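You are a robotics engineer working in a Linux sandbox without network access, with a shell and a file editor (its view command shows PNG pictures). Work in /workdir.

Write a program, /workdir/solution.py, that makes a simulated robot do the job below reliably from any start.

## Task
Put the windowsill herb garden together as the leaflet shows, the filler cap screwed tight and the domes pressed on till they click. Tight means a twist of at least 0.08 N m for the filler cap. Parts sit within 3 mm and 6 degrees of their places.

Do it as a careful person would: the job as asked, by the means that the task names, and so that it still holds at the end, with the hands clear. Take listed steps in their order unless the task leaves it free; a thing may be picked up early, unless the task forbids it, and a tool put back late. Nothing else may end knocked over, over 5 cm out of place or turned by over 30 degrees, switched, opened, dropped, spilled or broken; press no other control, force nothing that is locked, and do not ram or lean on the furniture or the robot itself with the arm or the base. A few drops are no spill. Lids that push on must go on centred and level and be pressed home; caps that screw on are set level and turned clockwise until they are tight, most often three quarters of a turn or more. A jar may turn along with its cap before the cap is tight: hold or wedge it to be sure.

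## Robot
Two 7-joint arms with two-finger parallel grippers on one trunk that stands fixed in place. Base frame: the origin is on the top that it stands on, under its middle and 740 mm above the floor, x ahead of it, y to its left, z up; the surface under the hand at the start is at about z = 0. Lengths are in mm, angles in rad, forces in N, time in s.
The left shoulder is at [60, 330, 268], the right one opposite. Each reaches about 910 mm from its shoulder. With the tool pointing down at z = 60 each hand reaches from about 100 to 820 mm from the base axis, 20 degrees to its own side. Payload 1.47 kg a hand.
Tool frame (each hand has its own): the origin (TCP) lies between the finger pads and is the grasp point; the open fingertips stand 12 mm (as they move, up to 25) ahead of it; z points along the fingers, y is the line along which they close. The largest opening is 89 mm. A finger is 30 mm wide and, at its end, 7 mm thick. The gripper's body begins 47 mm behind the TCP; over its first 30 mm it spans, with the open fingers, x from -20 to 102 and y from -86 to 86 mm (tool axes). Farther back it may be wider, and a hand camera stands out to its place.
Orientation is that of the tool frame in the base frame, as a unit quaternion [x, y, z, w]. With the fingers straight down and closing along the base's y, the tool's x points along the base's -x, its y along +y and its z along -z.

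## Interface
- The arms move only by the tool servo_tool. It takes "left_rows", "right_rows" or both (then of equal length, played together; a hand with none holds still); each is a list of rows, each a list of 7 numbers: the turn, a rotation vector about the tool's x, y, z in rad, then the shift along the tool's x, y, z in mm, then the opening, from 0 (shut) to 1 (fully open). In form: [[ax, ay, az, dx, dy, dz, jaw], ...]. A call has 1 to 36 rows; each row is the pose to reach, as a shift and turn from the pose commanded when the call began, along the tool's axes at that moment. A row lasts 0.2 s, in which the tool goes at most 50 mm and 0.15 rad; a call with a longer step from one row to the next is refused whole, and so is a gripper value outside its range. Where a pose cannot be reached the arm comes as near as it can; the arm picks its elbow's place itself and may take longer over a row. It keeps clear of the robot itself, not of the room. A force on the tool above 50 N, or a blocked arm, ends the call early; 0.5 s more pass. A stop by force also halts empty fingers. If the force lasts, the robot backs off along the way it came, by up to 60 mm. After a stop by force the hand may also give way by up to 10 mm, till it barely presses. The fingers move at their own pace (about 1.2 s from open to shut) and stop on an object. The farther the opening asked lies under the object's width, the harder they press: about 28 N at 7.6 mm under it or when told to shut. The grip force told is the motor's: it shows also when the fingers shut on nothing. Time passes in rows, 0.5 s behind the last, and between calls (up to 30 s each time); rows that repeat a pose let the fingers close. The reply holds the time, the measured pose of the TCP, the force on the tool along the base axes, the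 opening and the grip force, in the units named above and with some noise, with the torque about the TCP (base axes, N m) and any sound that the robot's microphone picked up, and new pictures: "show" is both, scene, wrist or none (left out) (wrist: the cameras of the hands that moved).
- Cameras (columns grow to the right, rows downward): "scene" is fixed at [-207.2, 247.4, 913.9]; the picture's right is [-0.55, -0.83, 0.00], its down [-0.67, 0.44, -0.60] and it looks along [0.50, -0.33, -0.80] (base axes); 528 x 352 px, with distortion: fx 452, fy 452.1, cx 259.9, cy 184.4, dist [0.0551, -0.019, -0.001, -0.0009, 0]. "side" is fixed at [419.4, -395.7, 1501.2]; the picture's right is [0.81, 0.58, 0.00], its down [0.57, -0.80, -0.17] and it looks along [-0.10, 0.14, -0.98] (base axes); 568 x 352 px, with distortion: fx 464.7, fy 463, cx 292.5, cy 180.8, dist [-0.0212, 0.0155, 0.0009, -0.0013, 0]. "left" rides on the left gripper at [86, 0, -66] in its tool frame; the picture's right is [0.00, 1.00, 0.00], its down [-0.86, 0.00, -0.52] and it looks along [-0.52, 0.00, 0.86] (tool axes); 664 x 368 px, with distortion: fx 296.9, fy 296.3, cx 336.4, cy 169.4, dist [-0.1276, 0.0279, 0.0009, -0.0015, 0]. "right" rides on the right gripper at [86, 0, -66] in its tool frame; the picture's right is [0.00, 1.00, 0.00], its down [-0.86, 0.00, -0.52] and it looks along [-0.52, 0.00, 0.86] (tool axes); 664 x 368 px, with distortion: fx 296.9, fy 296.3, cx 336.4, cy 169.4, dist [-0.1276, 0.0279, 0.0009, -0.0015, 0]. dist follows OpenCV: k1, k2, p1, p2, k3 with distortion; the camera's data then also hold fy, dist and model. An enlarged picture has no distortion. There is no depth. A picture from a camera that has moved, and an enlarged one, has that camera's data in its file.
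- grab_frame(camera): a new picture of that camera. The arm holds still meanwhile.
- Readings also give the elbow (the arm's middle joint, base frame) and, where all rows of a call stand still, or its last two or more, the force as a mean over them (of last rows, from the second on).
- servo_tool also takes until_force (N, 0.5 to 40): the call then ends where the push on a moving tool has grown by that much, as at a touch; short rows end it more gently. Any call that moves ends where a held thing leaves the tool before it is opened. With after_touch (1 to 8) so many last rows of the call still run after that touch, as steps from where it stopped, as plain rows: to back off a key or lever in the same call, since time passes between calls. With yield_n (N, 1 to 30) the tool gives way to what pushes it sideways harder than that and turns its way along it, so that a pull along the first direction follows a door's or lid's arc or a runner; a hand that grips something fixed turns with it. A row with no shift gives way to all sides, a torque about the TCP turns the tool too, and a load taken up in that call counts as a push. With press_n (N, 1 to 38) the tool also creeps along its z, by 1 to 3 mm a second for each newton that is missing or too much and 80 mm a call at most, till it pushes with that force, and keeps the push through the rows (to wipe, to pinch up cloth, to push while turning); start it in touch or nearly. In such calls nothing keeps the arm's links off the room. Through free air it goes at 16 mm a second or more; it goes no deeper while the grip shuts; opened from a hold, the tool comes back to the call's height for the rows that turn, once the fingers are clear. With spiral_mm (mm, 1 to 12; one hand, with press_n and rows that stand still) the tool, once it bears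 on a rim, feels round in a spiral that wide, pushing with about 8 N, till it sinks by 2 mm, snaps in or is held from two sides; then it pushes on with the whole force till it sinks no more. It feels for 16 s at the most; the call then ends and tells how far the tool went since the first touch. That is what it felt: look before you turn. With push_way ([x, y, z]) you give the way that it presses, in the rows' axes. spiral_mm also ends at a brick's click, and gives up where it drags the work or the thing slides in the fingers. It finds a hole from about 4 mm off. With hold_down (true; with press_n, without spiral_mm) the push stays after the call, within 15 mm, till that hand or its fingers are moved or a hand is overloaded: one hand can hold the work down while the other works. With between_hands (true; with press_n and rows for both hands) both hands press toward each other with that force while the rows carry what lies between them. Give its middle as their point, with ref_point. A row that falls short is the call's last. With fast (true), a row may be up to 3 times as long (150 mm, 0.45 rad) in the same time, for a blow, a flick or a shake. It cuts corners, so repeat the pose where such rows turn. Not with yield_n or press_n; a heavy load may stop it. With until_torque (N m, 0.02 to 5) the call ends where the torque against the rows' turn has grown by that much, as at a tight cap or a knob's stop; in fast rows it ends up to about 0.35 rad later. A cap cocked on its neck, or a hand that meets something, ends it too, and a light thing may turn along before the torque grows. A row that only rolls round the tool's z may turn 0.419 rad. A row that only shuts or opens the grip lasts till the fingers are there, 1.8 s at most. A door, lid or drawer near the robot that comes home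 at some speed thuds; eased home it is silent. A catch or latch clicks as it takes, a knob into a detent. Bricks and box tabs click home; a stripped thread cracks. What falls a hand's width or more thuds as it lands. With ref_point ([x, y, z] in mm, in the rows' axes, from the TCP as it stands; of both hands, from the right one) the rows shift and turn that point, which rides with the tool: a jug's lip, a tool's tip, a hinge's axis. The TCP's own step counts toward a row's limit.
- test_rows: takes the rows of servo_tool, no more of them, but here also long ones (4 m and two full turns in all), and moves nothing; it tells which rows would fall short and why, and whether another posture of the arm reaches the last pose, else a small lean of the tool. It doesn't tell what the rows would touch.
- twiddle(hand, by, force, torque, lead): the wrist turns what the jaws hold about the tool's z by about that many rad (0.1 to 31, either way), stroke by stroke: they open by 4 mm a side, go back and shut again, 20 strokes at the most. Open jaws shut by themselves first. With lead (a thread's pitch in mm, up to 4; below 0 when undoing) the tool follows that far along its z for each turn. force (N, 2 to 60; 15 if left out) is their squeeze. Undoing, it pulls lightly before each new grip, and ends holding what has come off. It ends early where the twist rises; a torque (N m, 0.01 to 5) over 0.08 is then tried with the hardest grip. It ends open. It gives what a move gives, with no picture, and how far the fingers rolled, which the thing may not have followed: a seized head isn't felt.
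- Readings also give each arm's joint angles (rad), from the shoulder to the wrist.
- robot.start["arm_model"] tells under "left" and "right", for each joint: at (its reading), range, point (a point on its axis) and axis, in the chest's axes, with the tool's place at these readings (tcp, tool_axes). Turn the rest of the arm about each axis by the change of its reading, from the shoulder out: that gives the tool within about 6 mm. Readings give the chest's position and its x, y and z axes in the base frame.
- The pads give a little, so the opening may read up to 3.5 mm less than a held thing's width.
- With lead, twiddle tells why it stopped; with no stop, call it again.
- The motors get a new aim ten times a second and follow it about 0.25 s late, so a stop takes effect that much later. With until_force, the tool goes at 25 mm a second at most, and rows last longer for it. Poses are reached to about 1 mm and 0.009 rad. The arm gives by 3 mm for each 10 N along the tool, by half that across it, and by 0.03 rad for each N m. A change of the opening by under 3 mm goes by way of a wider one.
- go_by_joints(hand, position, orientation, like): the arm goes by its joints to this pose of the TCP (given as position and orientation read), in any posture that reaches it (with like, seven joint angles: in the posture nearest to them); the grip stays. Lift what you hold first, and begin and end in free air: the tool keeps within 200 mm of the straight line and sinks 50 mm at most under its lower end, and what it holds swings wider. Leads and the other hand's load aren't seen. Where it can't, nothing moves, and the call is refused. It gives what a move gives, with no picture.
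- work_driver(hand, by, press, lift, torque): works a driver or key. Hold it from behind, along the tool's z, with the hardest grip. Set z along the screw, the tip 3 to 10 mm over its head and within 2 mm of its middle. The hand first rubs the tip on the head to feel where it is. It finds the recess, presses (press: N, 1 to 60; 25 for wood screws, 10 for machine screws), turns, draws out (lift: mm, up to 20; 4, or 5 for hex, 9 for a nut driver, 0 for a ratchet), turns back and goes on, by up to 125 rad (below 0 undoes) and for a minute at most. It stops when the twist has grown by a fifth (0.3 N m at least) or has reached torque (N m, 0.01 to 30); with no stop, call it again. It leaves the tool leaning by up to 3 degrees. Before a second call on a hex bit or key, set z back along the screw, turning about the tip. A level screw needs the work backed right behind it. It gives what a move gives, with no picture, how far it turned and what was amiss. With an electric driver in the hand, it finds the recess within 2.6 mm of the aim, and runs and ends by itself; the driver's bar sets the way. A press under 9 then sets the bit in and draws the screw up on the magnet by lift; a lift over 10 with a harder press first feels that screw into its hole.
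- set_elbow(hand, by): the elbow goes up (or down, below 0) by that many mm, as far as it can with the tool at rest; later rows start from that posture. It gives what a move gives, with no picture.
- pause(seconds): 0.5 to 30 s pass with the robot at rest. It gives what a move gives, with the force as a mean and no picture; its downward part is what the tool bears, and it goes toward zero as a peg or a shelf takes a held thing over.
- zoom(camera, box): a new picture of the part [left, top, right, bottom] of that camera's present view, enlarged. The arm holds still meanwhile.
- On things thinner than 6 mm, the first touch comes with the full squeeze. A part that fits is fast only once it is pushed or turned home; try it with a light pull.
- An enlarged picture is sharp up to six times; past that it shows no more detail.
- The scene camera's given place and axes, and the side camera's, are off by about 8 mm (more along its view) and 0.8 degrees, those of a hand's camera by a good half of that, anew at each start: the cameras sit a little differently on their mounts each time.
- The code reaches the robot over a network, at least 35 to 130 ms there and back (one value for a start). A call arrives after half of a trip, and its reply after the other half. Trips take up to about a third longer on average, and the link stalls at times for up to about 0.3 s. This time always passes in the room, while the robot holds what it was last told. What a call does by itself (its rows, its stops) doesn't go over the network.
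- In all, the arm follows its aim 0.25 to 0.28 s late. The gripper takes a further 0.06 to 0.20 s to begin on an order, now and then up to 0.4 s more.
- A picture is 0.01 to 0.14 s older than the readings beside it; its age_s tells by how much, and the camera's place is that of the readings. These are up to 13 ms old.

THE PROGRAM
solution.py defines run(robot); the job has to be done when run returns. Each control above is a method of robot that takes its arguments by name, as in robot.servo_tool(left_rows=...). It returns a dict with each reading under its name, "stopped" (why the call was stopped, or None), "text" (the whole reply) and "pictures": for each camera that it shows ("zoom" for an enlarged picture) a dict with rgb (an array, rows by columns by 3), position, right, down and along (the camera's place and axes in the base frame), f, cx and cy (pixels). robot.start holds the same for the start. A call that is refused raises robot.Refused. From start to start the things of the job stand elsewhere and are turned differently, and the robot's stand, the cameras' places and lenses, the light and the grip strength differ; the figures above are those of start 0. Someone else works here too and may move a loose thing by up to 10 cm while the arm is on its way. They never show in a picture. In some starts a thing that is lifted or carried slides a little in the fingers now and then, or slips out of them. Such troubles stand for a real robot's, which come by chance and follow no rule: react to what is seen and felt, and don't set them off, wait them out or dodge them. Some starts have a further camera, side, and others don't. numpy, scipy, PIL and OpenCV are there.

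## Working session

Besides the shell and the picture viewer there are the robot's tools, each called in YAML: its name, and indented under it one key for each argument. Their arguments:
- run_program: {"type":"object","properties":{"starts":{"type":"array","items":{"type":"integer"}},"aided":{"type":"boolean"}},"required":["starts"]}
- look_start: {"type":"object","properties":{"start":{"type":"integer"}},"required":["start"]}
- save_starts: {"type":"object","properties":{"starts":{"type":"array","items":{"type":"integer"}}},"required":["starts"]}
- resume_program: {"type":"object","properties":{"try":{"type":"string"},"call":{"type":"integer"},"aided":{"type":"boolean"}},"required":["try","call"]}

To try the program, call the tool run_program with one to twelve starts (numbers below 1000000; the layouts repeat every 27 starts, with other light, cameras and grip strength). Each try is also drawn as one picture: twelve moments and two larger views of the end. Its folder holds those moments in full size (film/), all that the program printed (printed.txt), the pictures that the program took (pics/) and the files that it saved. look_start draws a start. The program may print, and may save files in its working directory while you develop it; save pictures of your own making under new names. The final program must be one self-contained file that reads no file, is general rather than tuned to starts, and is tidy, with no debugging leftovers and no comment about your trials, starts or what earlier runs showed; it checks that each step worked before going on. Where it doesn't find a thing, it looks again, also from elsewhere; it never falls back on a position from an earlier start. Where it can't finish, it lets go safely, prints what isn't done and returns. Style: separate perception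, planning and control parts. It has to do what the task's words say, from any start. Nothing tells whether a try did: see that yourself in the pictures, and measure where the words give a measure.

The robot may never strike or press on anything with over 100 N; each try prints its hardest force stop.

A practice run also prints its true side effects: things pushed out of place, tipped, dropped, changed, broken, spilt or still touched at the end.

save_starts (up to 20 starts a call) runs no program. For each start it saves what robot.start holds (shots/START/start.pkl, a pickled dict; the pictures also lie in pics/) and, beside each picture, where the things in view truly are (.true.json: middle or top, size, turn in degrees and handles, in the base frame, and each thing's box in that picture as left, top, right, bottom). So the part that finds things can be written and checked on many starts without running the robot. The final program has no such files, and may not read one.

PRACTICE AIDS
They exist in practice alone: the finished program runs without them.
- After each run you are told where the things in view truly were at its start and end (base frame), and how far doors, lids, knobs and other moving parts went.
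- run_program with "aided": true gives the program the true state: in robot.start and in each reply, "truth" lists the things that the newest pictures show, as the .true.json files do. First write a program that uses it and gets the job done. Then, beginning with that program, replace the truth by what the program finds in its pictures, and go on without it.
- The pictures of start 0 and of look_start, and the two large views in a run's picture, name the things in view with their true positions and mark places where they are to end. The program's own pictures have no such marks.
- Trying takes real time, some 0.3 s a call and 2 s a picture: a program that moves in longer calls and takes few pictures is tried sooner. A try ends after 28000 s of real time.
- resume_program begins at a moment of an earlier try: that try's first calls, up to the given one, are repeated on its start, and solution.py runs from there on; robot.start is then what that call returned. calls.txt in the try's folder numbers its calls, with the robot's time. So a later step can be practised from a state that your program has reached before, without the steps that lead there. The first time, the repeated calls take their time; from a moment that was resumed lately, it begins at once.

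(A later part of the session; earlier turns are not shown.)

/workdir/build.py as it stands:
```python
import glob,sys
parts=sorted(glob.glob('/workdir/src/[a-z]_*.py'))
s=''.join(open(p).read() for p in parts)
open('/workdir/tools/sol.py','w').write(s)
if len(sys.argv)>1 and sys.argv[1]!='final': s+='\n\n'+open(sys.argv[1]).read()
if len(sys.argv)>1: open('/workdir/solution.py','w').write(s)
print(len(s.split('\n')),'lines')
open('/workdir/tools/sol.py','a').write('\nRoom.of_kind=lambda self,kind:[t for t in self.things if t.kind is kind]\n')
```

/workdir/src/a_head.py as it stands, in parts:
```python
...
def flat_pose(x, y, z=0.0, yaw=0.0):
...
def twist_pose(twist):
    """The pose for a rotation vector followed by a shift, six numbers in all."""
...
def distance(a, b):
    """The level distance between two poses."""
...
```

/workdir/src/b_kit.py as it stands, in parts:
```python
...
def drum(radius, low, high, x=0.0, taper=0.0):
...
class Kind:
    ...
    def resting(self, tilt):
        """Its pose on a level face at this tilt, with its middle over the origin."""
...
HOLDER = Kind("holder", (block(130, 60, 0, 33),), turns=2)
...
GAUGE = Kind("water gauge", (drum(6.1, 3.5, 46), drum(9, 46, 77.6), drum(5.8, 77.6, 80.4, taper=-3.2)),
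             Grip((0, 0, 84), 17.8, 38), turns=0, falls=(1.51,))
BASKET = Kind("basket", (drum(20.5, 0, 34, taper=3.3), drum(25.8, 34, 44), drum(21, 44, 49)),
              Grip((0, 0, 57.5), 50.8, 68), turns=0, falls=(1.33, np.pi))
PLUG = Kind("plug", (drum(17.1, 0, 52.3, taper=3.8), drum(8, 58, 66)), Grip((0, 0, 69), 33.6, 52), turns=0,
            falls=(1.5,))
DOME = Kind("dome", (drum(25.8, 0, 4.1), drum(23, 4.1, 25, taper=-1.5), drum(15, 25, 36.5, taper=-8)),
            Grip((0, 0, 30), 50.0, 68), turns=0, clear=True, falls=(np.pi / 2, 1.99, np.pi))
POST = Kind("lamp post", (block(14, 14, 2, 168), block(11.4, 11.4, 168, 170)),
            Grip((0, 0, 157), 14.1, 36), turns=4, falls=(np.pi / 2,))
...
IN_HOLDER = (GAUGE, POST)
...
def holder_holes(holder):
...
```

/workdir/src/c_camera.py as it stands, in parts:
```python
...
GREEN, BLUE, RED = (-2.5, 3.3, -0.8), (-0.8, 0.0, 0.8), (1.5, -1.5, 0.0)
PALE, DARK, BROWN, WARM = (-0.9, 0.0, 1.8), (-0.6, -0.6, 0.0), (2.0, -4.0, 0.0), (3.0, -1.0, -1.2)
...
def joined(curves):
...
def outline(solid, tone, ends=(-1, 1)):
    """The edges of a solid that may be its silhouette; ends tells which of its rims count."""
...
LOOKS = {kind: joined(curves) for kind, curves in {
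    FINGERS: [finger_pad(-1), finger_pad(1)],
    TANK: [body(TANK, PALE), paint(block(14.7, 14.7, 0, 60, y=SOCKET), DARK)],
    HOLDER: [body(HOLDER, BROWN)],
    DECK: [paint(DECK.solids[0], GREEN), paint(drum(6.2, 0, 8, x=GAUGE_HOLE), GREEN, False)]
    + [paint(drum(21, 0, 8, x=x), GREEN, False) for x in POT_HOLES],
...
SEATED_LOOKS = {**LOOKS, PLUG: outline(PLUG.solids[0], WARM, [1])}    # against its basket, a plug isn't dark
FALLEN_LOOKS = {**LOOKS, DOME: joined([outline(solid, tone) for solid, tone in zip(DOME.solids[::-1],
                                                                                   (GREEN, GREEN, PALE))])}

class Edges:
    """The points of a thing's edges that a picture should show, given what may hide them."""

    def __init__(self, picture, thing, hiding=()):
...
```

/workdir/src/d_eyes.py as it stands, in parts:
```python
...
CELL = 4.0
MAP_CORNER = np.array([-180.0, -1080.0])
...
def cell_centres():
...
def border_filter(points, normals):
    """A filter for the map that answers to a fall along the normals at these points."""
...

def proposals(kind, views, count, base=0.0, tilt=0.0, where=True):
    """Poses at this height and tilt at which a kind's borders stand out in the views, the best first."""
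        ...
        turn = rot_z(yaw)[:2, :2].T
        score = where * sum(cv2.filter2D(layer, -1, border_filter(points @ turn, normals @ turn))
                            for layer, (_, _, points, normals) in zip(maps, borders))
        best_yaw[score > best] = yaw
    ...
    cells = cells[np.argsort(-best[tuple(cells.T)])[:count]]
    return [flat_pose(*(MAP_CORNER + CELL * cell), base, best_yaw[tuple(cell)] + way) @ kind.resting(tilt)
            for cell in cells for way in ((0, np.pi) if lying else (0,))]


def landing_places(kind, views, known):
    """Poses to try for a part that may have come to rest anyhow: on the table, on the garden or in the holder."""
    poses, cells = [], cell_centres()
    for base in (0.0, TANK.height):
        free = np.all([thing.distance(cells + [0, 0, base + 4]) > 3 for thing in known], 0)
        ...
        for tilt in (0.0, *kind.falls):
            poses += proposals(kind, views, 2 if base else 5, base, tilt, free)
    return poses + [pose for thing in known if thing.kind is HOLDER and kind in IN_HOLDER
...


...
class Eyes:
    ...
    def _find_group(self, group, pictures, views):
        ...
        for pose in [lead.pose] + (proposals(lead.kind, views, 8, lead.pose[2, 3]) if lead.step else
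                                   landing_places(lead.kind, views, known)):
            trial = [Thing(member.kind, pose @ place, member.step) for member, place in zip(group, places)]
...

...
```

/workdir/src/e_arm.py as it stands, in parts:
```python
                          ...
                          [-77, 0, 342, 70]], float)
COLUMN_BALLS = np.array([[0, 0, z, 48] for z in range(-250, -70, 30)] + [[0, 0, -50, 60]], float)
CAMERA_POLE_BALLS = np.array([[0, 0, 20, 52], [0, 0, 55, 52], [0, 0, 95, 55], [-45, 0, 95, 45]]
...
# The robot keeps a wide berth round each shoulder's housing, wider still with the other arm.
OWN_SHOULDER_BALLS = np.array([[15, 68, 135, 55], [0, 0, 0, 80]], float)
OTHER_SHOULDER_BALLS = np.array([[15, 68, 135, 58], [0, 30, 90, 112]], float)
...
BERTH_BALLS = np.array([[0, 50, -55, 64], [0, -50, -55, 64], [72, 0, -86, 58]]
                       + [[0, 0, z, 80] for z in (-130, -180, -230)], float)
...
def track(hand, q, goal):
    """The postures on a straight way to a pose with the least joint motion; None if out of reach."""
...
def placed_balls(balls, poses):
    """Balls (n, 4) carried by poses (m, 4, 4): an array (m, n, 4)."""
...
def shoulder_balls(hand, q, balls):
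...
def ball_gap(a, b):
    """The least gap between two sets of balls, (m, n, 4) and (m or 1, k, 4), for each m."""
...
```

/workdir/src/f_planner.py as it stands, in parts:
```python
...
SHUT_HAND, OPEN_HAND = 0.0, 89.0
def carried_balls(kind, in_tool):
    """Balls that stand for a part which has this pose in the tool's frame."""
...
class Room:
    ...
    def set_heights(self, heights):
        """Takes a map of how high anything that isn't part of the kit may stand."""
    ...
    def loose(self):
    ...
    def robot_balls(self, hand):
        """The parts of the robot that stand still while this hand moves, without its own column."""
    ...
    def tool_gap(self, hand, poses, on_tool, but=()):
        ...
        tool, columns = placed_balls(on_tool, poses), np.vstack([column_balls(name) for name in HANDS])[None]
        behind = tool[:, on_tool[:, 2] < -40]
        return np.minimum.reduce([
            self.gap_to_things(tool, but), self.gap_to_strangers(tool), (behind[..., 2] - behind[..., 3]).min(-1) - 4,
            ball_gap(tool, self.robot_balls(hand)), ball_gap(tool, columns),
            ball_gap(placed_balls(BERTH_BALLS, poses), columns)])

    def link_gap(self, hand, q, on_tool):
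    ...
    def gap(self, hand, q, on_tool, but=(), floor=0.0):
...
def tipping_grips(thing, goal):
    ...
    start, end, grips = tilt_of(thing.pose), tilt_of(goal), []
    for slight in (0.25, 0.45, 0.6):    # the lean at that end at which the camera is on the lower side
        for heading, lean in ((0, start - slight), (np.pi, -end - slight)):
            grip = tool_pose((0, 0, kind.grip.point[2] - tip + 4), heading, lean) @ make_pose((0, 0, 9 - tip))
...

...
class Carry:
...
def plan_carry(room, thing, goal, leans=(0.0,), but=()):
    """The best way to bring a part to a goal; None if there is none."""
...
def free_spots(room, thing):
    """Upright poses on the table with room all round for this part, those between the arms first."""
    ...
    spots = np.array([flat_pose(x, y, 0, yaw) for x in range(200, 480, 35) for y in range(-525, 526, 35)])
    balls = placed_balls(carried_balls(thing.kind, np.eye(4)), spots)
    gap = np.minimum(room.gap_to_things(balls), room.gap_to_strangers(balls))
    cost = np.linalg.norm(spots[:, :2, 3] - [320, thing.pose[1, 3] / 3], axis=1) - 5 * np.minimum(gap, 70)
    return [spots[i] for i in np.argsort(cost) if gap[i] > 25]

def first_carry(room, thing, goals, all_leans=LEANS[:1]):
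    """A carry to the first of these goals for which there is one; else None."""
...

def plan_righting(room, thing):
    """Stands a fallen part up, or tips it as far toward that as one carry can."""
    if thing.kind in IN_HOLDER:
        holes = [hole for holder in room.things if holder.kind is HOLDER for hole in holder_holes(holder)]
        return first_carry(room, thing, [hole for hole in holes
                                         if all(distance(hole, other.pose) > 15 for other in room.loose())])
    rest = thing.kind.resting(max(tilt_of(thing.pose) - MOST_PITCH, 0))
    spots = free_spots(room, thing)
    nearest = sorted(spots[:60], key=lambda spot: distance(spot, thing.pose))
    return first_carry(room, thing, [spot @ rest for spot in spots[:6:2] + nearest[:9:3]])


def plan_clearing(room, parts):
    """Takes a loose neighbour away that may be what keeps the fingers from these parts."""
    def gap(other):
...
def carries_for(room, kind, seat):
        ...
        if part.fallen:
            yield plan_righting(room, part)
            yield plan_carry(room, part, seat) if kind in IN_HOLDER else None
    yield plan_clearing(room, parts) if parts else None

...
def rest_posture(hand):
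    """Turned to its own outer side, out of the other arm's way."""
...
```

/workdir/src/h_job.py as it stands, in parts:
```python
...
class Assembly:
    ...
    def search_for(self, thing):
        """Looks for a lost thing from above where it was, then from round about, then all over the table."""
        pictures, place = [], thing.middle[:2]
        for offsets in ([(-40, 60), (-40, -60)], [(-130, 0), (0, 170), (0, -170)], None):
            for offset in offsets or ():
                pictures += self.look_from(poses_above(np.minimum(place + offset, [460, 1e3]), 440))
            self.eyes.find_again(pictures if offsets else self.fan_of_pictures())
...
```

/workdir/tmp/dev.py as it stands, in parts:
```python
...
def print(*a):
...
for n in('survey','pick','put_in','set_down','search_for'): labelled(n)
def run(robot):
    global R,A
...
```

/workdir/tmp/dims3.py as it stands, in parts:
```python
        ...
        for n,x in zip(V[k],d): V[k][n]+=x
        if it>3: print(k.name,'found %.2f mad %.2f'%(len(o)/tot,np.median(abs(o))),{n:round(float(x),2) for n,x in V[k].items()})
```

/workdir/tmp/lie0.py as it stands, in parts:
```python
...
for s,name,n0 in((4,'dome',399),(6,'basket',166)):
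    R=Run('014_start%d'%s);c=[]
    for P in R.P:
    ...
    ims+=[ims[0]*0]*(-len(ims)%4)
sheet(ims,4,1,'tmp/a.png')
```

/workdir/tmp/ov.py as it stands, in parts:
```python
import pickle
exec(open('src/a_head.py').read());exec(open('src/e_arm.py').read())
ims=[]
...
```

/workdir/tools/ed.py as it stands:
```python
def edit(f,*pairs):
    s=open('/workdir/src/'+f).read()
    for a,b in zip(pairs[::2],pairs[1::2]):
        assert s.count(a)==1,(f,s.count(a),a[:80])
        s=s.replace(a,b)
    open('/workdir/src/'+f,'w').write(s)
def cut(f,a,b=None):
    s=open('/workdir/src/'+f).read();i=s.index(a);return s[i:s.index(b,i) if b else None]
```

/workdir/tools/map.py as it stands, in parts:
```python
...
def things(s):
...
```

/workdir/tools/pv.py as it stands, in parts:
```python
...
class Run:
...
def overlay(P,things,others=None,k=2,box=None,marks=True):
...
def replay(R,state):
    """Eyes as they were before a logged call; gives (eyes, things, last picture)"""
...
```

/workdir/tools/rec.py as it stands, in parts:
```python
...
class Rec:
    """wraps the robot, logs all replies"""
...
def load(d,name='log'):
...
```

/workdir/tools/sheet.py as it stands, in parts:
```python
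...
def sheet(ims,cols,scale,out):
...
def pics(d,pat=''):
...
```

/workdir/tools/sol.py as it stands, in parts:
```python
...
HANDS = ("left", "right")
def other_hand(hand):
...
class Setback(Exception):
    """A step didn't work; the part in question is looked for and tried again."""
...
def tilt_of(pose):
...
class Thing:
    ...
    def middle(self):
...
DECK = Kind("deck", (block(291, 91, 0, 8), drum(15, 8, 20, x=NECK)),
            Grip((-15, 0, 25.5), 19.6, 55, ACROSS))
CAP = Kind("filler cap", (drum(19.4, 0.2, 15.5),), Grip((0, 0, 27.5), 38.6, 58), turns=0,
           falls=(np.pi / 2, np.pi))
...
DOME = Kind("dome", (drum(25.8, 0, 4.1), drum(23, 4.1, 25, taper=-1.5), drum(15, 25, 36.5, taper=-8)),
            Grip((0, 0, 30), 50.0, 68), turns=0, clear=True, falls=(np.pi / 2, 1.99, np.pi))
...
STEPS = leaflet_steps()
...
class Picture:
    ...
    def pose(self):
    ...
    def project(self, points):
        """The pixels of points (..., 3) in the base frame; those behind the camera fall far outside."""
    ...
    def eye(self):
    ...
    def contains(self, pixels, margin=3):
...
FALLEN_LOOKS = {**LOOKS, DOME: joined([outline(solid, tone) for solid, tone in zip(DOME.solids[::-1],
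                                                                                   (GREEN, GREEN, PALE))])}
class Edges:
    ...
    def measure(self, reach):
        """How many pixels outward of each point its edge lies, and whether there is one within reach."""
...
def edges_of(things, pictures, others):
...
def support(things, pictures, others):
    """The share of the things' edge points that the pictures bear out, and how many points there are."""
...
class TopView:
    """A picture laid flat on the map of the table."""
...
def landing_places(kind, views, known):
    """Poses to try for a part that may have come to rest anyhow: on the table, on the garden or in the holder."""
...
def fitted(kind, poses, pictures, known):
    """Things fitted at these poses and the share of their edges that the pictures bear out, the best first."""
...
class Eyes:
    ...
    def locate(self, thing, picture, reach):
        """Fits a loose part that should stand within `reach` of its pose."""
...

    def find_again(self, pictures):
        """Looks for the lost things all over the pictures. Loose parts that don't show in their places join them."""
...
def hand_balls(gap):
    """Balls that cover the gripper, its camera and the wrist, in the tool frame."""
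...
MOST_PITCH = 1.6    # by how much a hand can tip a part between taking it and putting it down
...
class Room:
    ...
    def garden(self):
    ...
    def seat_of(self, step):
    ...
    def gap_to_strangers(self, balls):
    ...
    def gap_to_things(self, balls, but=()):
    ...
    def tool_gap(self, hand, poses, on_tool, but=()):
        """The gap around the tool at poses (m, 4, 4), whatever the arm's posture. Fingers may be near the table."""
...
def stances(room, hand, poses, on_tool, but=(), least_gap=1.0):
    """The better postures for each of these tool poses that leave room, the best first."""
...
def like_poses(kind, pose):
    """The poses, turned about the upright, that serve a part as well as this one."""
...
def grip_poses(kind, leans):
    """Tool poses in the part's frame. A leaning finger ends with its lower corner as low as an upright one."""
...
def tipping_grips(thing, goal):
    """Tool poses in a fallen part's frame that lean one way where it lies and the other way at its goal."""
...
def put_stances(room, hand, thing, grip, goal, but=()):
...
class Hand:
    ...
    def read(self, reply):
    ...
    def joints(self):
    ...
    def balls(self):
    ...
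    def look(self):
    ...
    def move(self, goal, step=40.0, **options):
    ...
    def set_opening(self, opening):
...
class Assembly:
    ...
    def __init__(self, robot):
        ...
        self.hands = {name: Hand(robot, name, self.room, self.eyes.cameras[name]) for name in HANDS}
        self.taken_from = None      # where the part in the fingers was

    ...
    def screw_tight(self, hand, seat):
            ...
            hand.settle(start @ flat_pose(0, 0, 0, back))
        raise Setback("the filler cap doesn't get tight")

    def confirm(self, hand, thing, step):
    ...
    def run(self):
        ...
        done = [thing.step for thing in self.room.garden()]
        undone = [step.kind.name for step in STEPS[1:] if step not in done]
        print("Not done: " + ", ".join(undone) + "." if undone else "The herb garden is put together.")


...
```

```bash
cd /workdir && python3 - <<'E'
import sys;sys.path.insert(0,'tools')
from ed import *
edit('f_planner.py','''        behind = tool[:, on_tool[:, 2] < -40]
''','''        behind, berth, other = tool[:, on_tool[:, 2] < -40], placed_balls(BERTH_BALLS, poses), other_hand(hand)
''','''            ball_gap(tool, self.robot_balls(hand)), ball_gap(tool, columns),
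            ball_gap(placed_balls(BERTH_BALLS, poses), columns)])
''','''            ball_gap(tool, self.robot_balls(hand)), ball_gap(tool, columns), ball_gap(berth, columns),
            ball_gap(berth, shoulder_balls(other, self.joints[other][None], SHOULDER_BALLS)) + 22])
''','OWN_SHOULDER_BALLS','SHOULDER_BALLS')
edit('e_arm.py','OWN_SHOULDER_BALLS','SHOULDER_BALLS')
edit('h_job.py','''        raise Setback("the filler cap doesn't get tight")
''','''        self.flaws.append("the filler cap isn't tight")
''','''        self.taken_from = None      #''','''        self.flaws = []
        self.taken_from = None      #''',
'''        undone = [step.kind.name for step in STEPS[1:] if step not in done]
        print("Not done: " + ", ".join(undone) + "." if undone else "The herb garden is put together.")
''','''        self.flaws += [f"a {step.kind.name} isn't put in" for step in STEPS[1:] if step not in done]
        print("Not done: " + "; ".join(self.flaws) + "." if self.flaws else "The herb garden is put together.")
''')
E
python3 build.py; (python3 tmp/feas.py 1 2 3 4 5 6 7 11 &  python3 tmp/feas.py 12 13 14 15 16 17 18 19; wait)
cat > tmp/lie1.py <<'E'
import sys,time;sys.path.insert(0,'tools')
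from pv import *
from sol import *
ims=[]
for s,n0 in((4,399),(6,166)):
    R=Run('014_start%d'%s);St=[x for x in rec.load('runs/014_start%d'%s,'states') if x[1]=='find_again']
    E,_,P=replay(R,St[0]);pics=[p for p in R.P if n0<p.n<=St[0][0]];t=[t for t in E.room.things if t.lost][0]
    for p in pics: p.__dict__.pop('colours',None);p.__dict__.pop('light',None)
    t0=time.time();E.find_again(pics);print(s,len(pics),t.lost,t.middle,np.degrees(tilt_of(t.pose)),support([t],pics,E.room.things),'%.1fs'%(time.time()-t0))
    for p in pics:
        px=p.project(t.middle[None])[0];ims.append(overlay(p,[t],E.room.things,k=4,box=[px[0]-40,px[1]-40,px[0]+40,px[1]+40]))
    room=E.room;room.set_heights(pickle.load(open('runs/014_start%d/heights.pkl'%s,'rb')));room.joints={h:rest_posture(h) for h in HANDS}
    t0=time.time();c=plan_righting(room,t);print(c and (c.pick.hand,c.pick.pose[:3,3],np.arccos(-c.pick.pose[2,2]),c.put.pose[:3,3],np.arccos(-c.put.pose[2,2]),c.pick.joints,c.put.joints,c.cost),'%.1fs'%(time.time()-t0))
sheet(ims,4,1,'tmp/a.png')
E
python3 tmp/lie1.py
```

```text
2026 lines
1 map eckL capL ugeL ketR ketL ketL lugL lugL lugL>~0.4 lugR omeL omeL omeL ostR barL 11s
12 map eckR capR ugeR ketL ketL>~0.4 ketR ketL>~0.4 ketR lugL lugL lugL omeL omeL omeL ostL barR 13s
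2 map eckL FAIL- cap ugeR ketR ketL ketR lugR lugL lugL omeR omeL omeL ostR barR 14s
13 map eckL capR ugeL ketL ketR ketL lugL lugR lugR omeL omeL omeR>~0.4 omeL ostR barR 12s
14  eckR capL ugeR ketL ketL ketL>~0.4 ketL lugL lugL lugL omeL omeL omeL ostR barR 9s
3 map eckL capR ugeR ketR ketL ketR>~0.4 ketL lugR lugL lugR omeR omeL omeL ostR barR 10s
4 map eckR capR ugeR ketR ketL ketL lugR lugL lugL>~0.4 lugL omeR omeL omeL ostR barR 10s
15  eckL capR>~0.4 capL ugeR ketL ketL ketR lugL lugL lugR omeL omeL omeL ostR barR 11s
5 map eckL capL>~0.2 capL ugeR ketL ketL ketL lugL lugR lugL omeL omeR omeR ostR barR 11s
16  eckL capL ugeR ketL ketL ketR>~0.4 ketL lugL lugR lugR omeR omeL omeL ostR barR 12s
17 map eckR capR ugeR ketR ketR ketR lugR lugR lugR omeR omeR omeR ostR barR 9s
6 map eckL capR ugeR ketL ketL ketL>~0.4 ketR lugL lugL lugR omeL omeL omeR ostR barR 12s
7 map eckL capR>~0.4 capR ugeR ketL ketR ketR lugL lugR lugL omeL omeL omeL>~0.4 omeL ostR barR 12s
18 map eckL capR ugeR ketL ketL ketR lugL lugL lugL omeL omeL omeL ostR~0.4 barR~0.4 13s
19  eckL capL ugeL ketL ketL ketL lugL lugL lugR omeL omeL omeR ostR barR 8s
11 map eckL capL>~0.6 capR ugeR ketR ketR ketR>~0.4 ketL lugL lugL lugR omeL omeL omeR ostR barR 14s
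4 2 True [ 277.44 -237.05   18.25] 0.0 (np.float64(0.0), 0) 5.5s
None 0.1s
6 2 False [404.65  12.52  22.79] 75.50234284988335 (np.float64(0.7624309392265194), 181) 2.7s
('left', array([411.16,  34.49,  36.59]), np.float64(0.717764487201981), array([228.3 ,  -3.63,  50.14]), np.float64(0.5999999999999998), array([ 0.32,  0.34,  0.14,  2.32,  1.16,  0.73, -2.4 ]), array([ 1.49,  0.18, -0.12,  2.44, -0.75,  0.87, -0.67]), np.float64(0.592942743485998)) 1.3s
```

View /workdir/tmp/a.png

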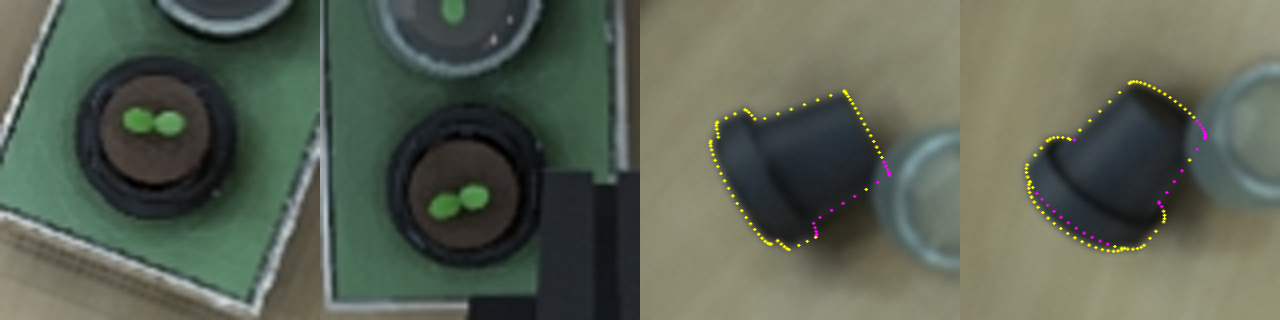

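```bash
cd /workdir && cat > tmp/t1.py <<'E'
import sys,time;sys.path.insert(0,'tools')
from pv import *
from sol import *
room=TR.true_room(S,2);d=room.of_kind(DECK)[0];d.pose=room.seat_of(STEPS[1]);d.step=STEPS[1]
seat=room.seat_of(STEPS[2]);print(seat[:3,3],room.of_kind(CAP)[0].pose[:3,3])
P=np.array([p@grip_poses(CAP,[0.])[0] for p in like_poses(CAP,seat)])
for h in HANDS: print(h,room.tool_gap(h,P,hand_balls(49.6),room.garden()+room.of_kind(CAP)).round(0))
P=np.array([p@grip_poses(CAP,[0.])[0] for p in like_poses(CAP,room.of_kind(CAP)[0].pose)])
for h in HANDS: print(h,room.tool_gap(h,P,hand_balls(58),room.of_kind(CAP)).round(0))
R=Run('014_start4');St=[x for x in rec.load('runs/014_start4','states') if x[1]=='find_again'];ims=[]
E,_,P=replay(R,St[0]);pics=[p for p in R.P if 399<p.n<=St[1][0]];t=[t for t in E.room.things if t.lost][0]
for p in pics: p.__dict__.pop('colours',None);p.__dict__.pop('light',None)
for k in (2,5):
    t.lost=True;E.find_again(pics[:k]);print(k,t.lost,t.middle,np.degrees(tilt_of(t.pose)),support([t],pics[:k],E.room.things))
known=[x for x in E.room.things if x is not t];V=[TopView(p) for p in pics]
r=fitted(DOME,landing_places(DOME,V,known),pics,known)
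for sh,x in r[:6]: print('%.2f'%sh,x.middle,np.degrees(tilt_of(x.pose)))
t=r[0][1]
for p in pics:
    px=p.project(np.array([[377,-216,24.]]))[0];print(px)
    if p.contains(px[None],40)[0]: ims.append(overlay(p,[t],known,k=4,box=[px[0]-40,px[1]-40,px[0]+40,px[1]+40]))
sheet(ims,4,1,'tmp/a.png')
E
python3 tmp/t1.py; grep -n "filler" runs/013_start2/trace.txt | head -8 | cut -c1-150
```

```text
[ 192.18 -356.39   60.  ] [  78. -484.    0.]
left [-57. -57. -57. -57. -57. -57. -57. -57. -57. -57. -57. -57. -57. -57. -57. -57. -57. -57. -57. -57. -57. -57. -57. -57.]
right [-25. -27. -23. -15.  -5.  -5.  -5.  -5.  -5.  -5.  -9. -19. -25. -27. -23. -15. -14. -29. -40. -43. -36. -23.  -9. -19.]
left [ -9.   7.   4.  -3.  -7.  -5.   1.   8.   8.   8.   8.   8.   8.   8.   4.  -3.  -7.  -5.   1.   8.  -4. -17. -23. -20.]
right [ -9.   7.   4.  -3.  -7.  -5.   1.  11.  15.  15.  15.  15.  15.  15.   4.  -3.  -7.  -5.   1.  11.  -4. -17. -23. -20.]
2 True [ 277.44 -237.05   18.25] 0.0 (np.float64(0.0), 0)
5 True [ 277.44 -237.05   18.25] 0.0 (np.float64(0.0), 0)
0.38 [ 560.74 -509.41   25.79] 88.95422917126861
0.35 [ 561.56 -405.65   25.81] 89.08944402220031
0.34 [ 379.35 -219.     18.25] 180.0
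0.31 [ 561.95 -509.76   23.75] 114.30220050153514
0.30 [ 564.12 -510.08   18.25] 180.0
0.28 [ 564.86 -417.99   18.25] 180.0
[257.31 109.59]
[238.61 227.86]
[350.86 328.6 ]
[312.7 293.1]
[479.56 124.73]
76:== pick filler cap
83:70 pic right pick filler cap
84:   > locate filler cap 0.92/49 err [ 0.1  0.  -0. ] tilt 0.0/0
86:72 pic right pick filler cap
87:   > locate filler cap 0.98/49 err [ 0.1 -0.  -0. ] tilt 0.0/0
99:84 pic right pick filler cap
100:   > held d[-0.2 -0.1 -0.1] p-0.0 filler cap 0.89/35 err [0.2 0.4 0.6] tilt 0.0/0
102:== put_in filler cap
```

View /workdir/tmp/a.png

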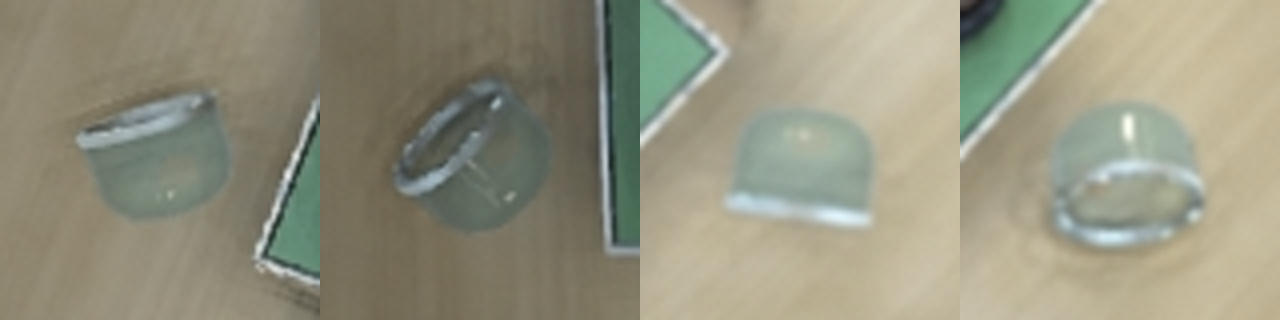

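```bash
cd /workdir && python3 - <<'E'
import sys;sys.path.insert(0,'tools')
from ed import *
edit('e_arm.py','for z in range(-250, -70, 30)] + [[0, 0, -50, 60]], float)','for z in range(-250, -30, 30)], float)')
edit('d_eyes.py',cut('d_eyes.py','def landing_places(','    for base in (0.0'),'''def landing_places(part, views, known, heights):
    """Poses to try for a part that may have come to rest anyhow: on the table, on the garden or in the holder."""
    kind, poses, cells = part.kind, [], cell_centres()
    likely = (heights < 50) / (1 + (np.linalg.norm(cells - part.middle, axis=-1) / 300) ** 2)
''','base, tilt, free)','base, tilt, free * likely)','landing_places(lead.kind, views, known)','landing_places(lead, views, known, self.room.heights)',
'tilt=0.0, where=True','tilt=0.0, weights=1.0','score = where * sum(cv2.filter2D(layer, -1, border_filter(points @ turn, normals @ turn))\n                            for','score = weights * sum(cv2.filter2D(layer, -1, border_filter(points @ turn, normals @ turn))\n                              for')
edit('h_job.py','''        pictures, place = [], thing.middle[:2]
''','''        pictures, place = [], thing.middle[:2]
        for hand in self.hands.values():
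            hand.set_opening(OPEN_HAND)
''')
s=open('tmp/t1.py').read().replace("landing_places(DOME,V,known)","landing_places(t,V,known,E.room.heights)").replace("for k in (2,5):","E.room.set_heights(pickle.load(open('runs/014_start4/heights.pkl','rb')))\nfor k in (2,5):")
open('tmp/t1.py','w').write(s)
s=open('tmp/lie1.py').read().replace("    t0=time.time();E.find_again","    E.room.set_heights(pickle.load(open('runs/014_start%d/heights.pkl'%s,'rb')));t0=time.time();E.find_again")
open('tmp/lie1.py','w').write(s)
E
python3 build.py; python3 tmp/t1.py
```

```text
2029 lines
[ 192.18 -356.39   60.  ] [  78. -484.    0.]
left [-57. -57. -57. -57. -57. -57. -57. -57. -57. -57. -57. -57. -57. -57. -57. -57. -57. -57. -57. -57. -57. -57. -57. -57.]
right [-25. -27. -23. -15.  -4.   7.   7.   7.   7.   3.  -9. -19. -25. -27. -23. -15. -12. -28. -40. -43. -36. -21.  -9. -19.]
left [ -9.   7.   4.  -3.  -7.  -5.   1.   8.   8.   8.   8.   8.   8.   8.   4.  -3.  -7.  -5.   1.   8.  -4. -17. -23. -20.]
right [ -9.   7.   4.  -3.  -7.  -5.   1.  11.  23.  27.  27.  27.  27.  15.   4.  -3.  -7.  -5.   1.  11.  -4. -17. -23. -20.]
2 False [ 377.76 -217.08   23.77] 112.73007104380414 (np.float64(0.6173469387755102), 196)
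5 False [ 377.38 -216.64   23.81] 113.47696474681017 (np.float64(0.6217821782178218), 505)
0.38 [ 560.74 -509.41   25.79] 88.95422917126861
0.34 [ 379.35 -219.     18.25] 180.0
0.34 [ 380.82 -216.03   23.83] 115.27442718065228
0.33 [ 372.76 -213.14   25.8 ] 89.58067097377923
0.31 [ 561.95 -509.76   23.75] 114.30220050153514
0.30 [ 564.12 -510.08   18.25] 180.0
[257.31 109.59]
[238.61 227.86]
[350.86 328.6 ]
[312.7 293.1]
[479.56 124.73]
```

View /workdir/tmp/a.png

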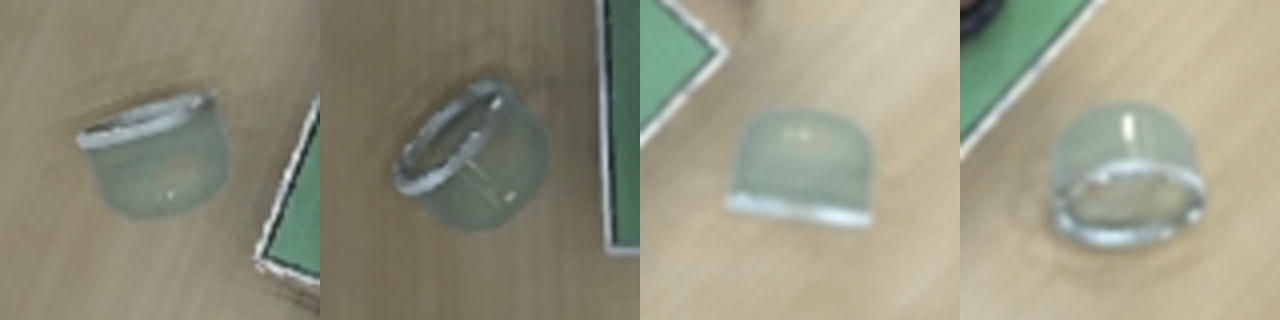

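```bash
cd /workdir && cat > tmp/t2.py <<'E'
import sys,time;sys.path.insert(0,'tools')
from pv import *
from sol import *
R=Run('014_start4');St=[x for x in rec.load('runs/014_start4','states') if x[1]=='find_again'];ims=[]
E,_,P=replay(R,St[0]);pics=[p for p in R.P if 399<p.n<=St[3][0]];t=[t for t in E.room.things if t.lost][0]
for p in pics: p.__dict__.pop('colours',None);p.__dict__.pop('light',None)
E.room.set_heights(pickle.load(open('runs/014_start4/heights.pkl','rb')));E.find_again(pics[:5])
pics=[p for p in pics if p.contains(p.project(t.middle[None]),30)[0] and np.linalg.norm(p.eye-t.middle)<520];print(len(pics))
for p in pics[:4]:
    px=p.project(t.middle[None])[0];ims.append(overlay(p,[t],[],k=6,box=[px[0]-27,px[1]-27,px[0]+27,px[1]+27]))
L=FALLEN_LOOKS[DOME];A=[]
for e in edges_of([t],pics,[]):
    o,f=e.measure(3);mm=np.linalg.norm(e.points-e.picture.eye,axis=1)/297
    A+=list(zip(e.local[:,2].round(0),np.hypot(*e.local[:,:2].T).round(0),o*mm,f))
A=np.array(A)
for k in np.unique(A[:,:2],axis=0):
    m=(A[:,:2]==k).all(1);print(k,m.sum(),'found %.2f'%A[m,3].mean(),np.percentile(A[m&(A[:,3]>0),2],[25,50,75]) if A[m,3].any() else '')
sheet(ims,4,1,'tmp/a.png')
E
python3 tmp/t2.py
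```

```text
10
[ 4. 22.] 390 found 0.58 [-2.19 -0.41  1.65]
[ 4. 26.] 424 found 0.25 [-2.58 -0.31  2.46]
```

View /workdir/tmp/a.png

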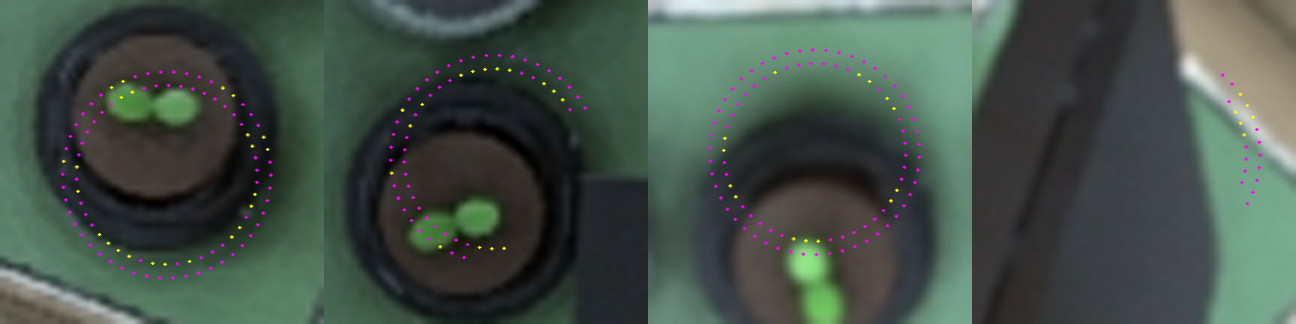

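```bash
cd /workdir && python3 - <<'E'
import sys;sys.path.insert(0,'tools')
from ed import *
edit('d_eyes.py','''    return [flat_pose(*(MAP_CORNER + CELL * cell), base, best_yaw[tuple(cell)] + way) @ kind.resting(tilt)
            for cell in cells for way in ((0, np.pi) if lying else (0,))]
''','''    ways = 1 if not lying else 2 if kind.height > 60 else 12    # a stubby outline doesn't tell which way it lies
    return [flat_pose(*(MAP_CORNER + CELL * cell), base, best_yaw[tuple(cell)] + 2 * np.pi * way / ways)
            @ kind.resting(tilt) for cell in cells for way in range(ways)]
''','2 if base else 5','2 if base else 4')
E
python3 build.py; time python3 tmp/t2.py
```

```text
2030 lines
10
[ 0. 26.] 251 found 0.96 [-0.7  -0.2   0.21]
[ 4. 24.] 83 found 0.23 [3.69 4.06 4.65]
[ 4. 25.] 2 found 0.50 [4.78 4.78 4.78]
[ 4. 26.] 101 found 0.94 [-0.28  0.17  0.45]
[ 8. 24.] 19 found 0.58 [0.45 0.54 0.72]
[12. 24.] 19 found 0.74 [0.39 0.63 0.85]
[17. 24.] 19 found 0.84 [0.64 0.94 1.32]
[21. 23.] 19 found 0.84 [0.49 1.03 1.27]
[25. 23.] 296 found 0.41 [0.69 1.19 2.13]
[29. 20.] 19 found 1.00 [1.2  1.45 1.68]
[33. 18.] 19 found 1.00 [0.36 0.69 1.12]
[36. 15.] 148 found 0.99 [-1.78 -1.31 -0.93]
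real	0m22.864s
user	0m22.249s
sys	0m1.619s
```

View /workdir/tmp/a.png

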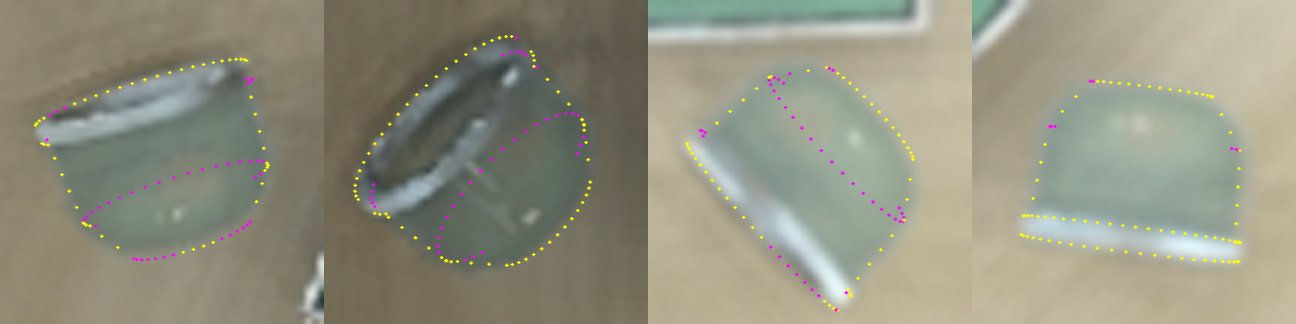

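```bash
cd /workdir && python3 - <<'E'
import sys;sys.path.insert(0,'tools')
from ed import *
edit('b_kit.py','drum(23, 4.1, 25, taper=-1.5), drum(15, 25, 36.5, taper=-8)','drum(23.5, 4.1, 25, taper=-1.3), drum(14.5, 25, 36, taper=-9)')
edit('c_camera.py',cut('c_camera.py','FALLEN_LOOKS =','\n\nclass Edges'),'''FALLEN_LOOKS = {**LOOKS, DOME: joined([outline(DOME.solids[2], GREEN, [1]), outline(DOME.solids[1], GREEN, []),
                                       outline(DOME.solids[0], PALE)])}
''')
s=open('tmp/dev.py').read()
open('tmp/drop.py','w').write(s[:s.index('def run(robot)')]+'''
def truly(kind,near):
    c=[t for t in R.last.get('truth',[]) if TR.kinds(S).get(t['name'].split()[-1]) is kind]
    return [(t['centre'],t['tilt']) for t in sorted(c,key=lambda t:np.linalg.norm(t['centre']-near))[:1]]
def drop(kind,rng):
    room=A.room
    for thing in [t for t in room.loose() if t.kind is kind and not t.fallen and not t.lost]:
        spots=free_spots(room,thing)[:30];rng.shuffle(spots);c=first_carry(room,thing,spots[:4])
        if c: break
    else: return print('NOCARRY',kind.name)
    hand=A.hands[c.pick.hand];A.pick(hand,thing,c.pick)
    if not A.bring(hand,c.goal): raise Setback('no way')
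    for _ in range(6):
        g=hand.pose@twist_pose(np.r_[rng.uniform(-.3,.3),rng.uniform(.3,1.1),0,0,0,0]);w=track(hand.name,hand.joints,g)
        if w is not None and room.gap(hand.name,w,hand.balls(),[thing]).min()>10: hand.move(g);break
    try: hand.set_opening(89)
    except Setback: pass
    R.pause(seconds=1.5);seq=[]
    for i in range(6):
        try:
            A.recover();seq.append('lost' if thing.lost else '%.0f%s'%(np.degrees(tilt_of(thing.pose)),truly(kind,thing.middle)))
            if thing.lost: break
            if not thing.fallen and (kind not in IN_HOLDER or thing.pose[2,3]>1): break
            c=plan_righting(room,thing) or plan_clearing(room,[thing])
            if not c: seq.append('noplan');break
            hand=A.hands[c.pick.hand];A.pick(hand,c.thing,c.pick)
            if not A.bring(hand,c.goal): raise Setback('no way')
            A.set_down(hand,c.goal)
            if not thing.lost and c.thing is thing: A.eyes.locate(thing,hand.look(),8)
        except Setback as e: seq.append(str(e))
    print('DROP',kind.name,*seq)
    if thing.lost: room.things.remove(thing)
def run(robot):
    global R,A
    R=Rec(robot);A=Assembly(R);n=int(os.getcwd().split('start')[-1]);rng=np.random.default_rng(n)
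    try:
        A.survey()
        for k in range(5):
            try: A.recover();drop([DOME,BASKET,PLUG,CAP,GAUGE,POST][(n+k)%6],rng)
            except Setback as e: print('SB',e)
        A.withdraw()
    except (Exception,Watchdog) as e: print('CRASH',traceback.format_exc()[-600:])
''')
E
python3 build.py tmp/drop.py; python3 tmp/lie1.py
```

```text
2120 lines
4 2 False [ 377.63 -216.89   24.39] 113.53514701979658 (np.float64(0.9243697478991597), 119) 8.2s
None 0.1s
6 2 False [404.65  12.52  22.79] 75.50234284988335 (np.float64(0.7624309392265194), 181) 5.3s
('left', array([411.16,  34.49,  36.59]), np.float64(0.717764487201981), array([228.3 ,  -3.63,  50.14]), np.float64(0.5999999999999998), array([ 0.32,  0.34,  0.14,  2.32,  1.16,  0.73, -2.4 ]), array([ 1.49,  0.18, -0.12,  2.44, -0.75,  0.87, -0.67]), np.float64(0.6103676117744208)) 2.1s
```

```bash
cd /workdir && cat >> tmp/lie1.py <<'E'
E
cat > tmp/t3.py <<'E'
import sys,time;sys.path.insert(0,'tools')
from pv import *
from sol import *
R=Run('014_start4');St=[x for x in rec.load('runs/014_start4','states') if x[1]=='find_again']
E,_,P=replay(R,St[0]);pics=[p for p in R.P if 399<p.n<=St[0][0]];t=[t for t in E.room.things if t.lost][0]
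for p in pics: p.__dict__.pop('colours',None);p.__dict__.pop('light',None)
room=E.room;room.set_heights(pickle.load(open('runs/014_start4/heights.pkl','rb')));E.find_again(pics);room.joints={h:rest_posture(h) for h in HANDS}
print(t.pose,room.things[0].pose)
goal=free_spots(room,t)[0]@DOME.resting(tilt_of(t.pose)-MOST_PITCH)
for g in tipping_grips(t,goal):
    P=(t.pose@g)[None];b=placed_balls(hand_balls(68),P)
    print(P[0,:3,3],P[0,:3,2],room.gap_to_things(b,[t]),room.gap_to_strangers(b),room.tool_gap('right',P,hand_balls(68),[t]),[len(stances(room,h,list(P),hand_balls(68),[t])) for h in HANDS],[len(put_stances(room,h,t,g,goal)) for h in HANDS])
E
python3 tmp/t3.py
```

```text
[[   0.24   -0.8    -0.55  387.58]
 [  -0.32   -0.6     0.73 -230.06]
 [  -0.92    0.     -0.4    31.58]
 [   0.      0.      0.      1.  ]] [[   0.03    1.      0.    280.23]
 [  -1.      0.03   -0.   -345.44]
 [  -0.     -0.      1.      0.  ]
 [   0.      0.      0.      1.  ]]
[ 379.3  -219.01   40.23] [ 0.15 -0.2  -0.97] [-4.67] [98.74] [-4.67] [0, 0] [16, 19]
[ 373.3  -211.11   30.02] [ 0.59 -0.78 -0.22] [-30.78] [104.68] [-30.78] [0, 0] [144, 144]
[ 377.76 -216.97   39.3 ] [ 0.26 -0.35 -0.9 ] [-9.97] [99.47] [-9.97] [0, 0] [31, 36]
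[ 373.83 -211.79   32.6 ] [ 0.55 -0.73 -0.41] [-26.35] [101.94] [-26.35] [0, 0] [117, 126]
[ 376.7  -215.56   38.28] [ 0.34 -0.45 -0.83] [-14.37] [102.45] [-14.37] [0, 0] [66, 62]
[ 374.42 -212.56   34.39] [ 0.5  -0.67 -0.54] [-21.58] [101.86] [-21.58] [0, 0] [111, 126]
```

```bash
cd /workdir && python3 - <<'E'
import sys;sys.path.insert(0,'tools')
from ed import *
edit('f_planner.py',cut('f_planner.py','def plan_righting(','def plan_clearing'),'''def plan_righting(room, thing):
    """Tips a fallen part as far toward upright as one carry can. Where that can't be done, moves it as it lies."""
    kind, tilt, spots = thing.kind, tilt_of(thing.pose), free_spots(room, thing)
    spots = spots[:6:2] + sorted(spots[:60], key=lambda spot: distance(spot, thing.pose))[:9:3]
    if kind in IN_HOLDER:
        holes = [hole for holder in room.things if holder.kind is HOLDER for hole in holder_holes(holder)]
        goals = [hole for hole in holes if all(distance(hole, other.pose) > 15 for other in room.loose())]
    else:
        goals = [spot @ kind.resting(max(tilt - MOST_PITCH, 0)) for spot in spots]
    return first_carry(room, thing, goals + [spot @ kind.resting(tilt) for spot in spots])


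''','''    for slight in (0.25, 0.45, 0.6):    # the lean at that end at which the camera is on the lower side
''','''    for slight in (-0.4, 0.0, 0.25, 0.45, 0.6):     # how far the camera's side is tipped down at one of the two ends
''',
'''            yield plan_righting(room, part)
            yield plan_carry(room, part, seat) if kind in IN_HOLDER else None
''','''            yield plan_righting(room, part)
''',
'''    balls = placed_balls(carried_balls(thing.kind, np.eye(4)), spots)
''','''    balls = placed_balls(carried_balls(thing.kind, np.eye(4)), spots)
    if thing.fallen:    # it may be laid down any way round
        balls = placed_balls(np.array([[0, 0, 10, thing.kind.height / 2 + 15]]), spots)
''')
E
python3 build.py tmp/drop.py; python3 tmp/lie1.py
```

```text
2121 lines
4 2 False [ 377.63 -216.89   24.39] 113.53514701979658 (np.float64(0.9243697478991597), 119) 6.9s
('right', array([ 384.89, -226.44,   39.3 ]), np.float64(0.45001172058414746), array([316.92, -68.64,  39.25]), np.float64(0.45000000000000034), array([ 0.2 ,  0.13, -0.08,  2.5 ,  0.55,  0.83,  0.6 ]), array([0.6 , 0.28, 0.08, 2.27, 0.25, 0.99, 0.38]), np.float64(-0.48021784583421967)) 2.2s
6 2 False [404.65  12.52  22.79] 75.50234284988335 (np.float64(0.7624309392265194), 181) 4.6s
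('left', array([411.16,  34.49,  36.59]), np.float64(0.717764487201981), array([228.3 ,  -3.63,  50.14]), np.float64(0.5999999999999998), array([ 0.32,  0.34,  0.14,  2.32,  1.16,  0.73, -2.4 ]), array([ 1.49,  0.18, -0.12,  2.44, -0.75,  0.87, -0.67]), np.float64(0.6103676117744208)) 1.8s
```

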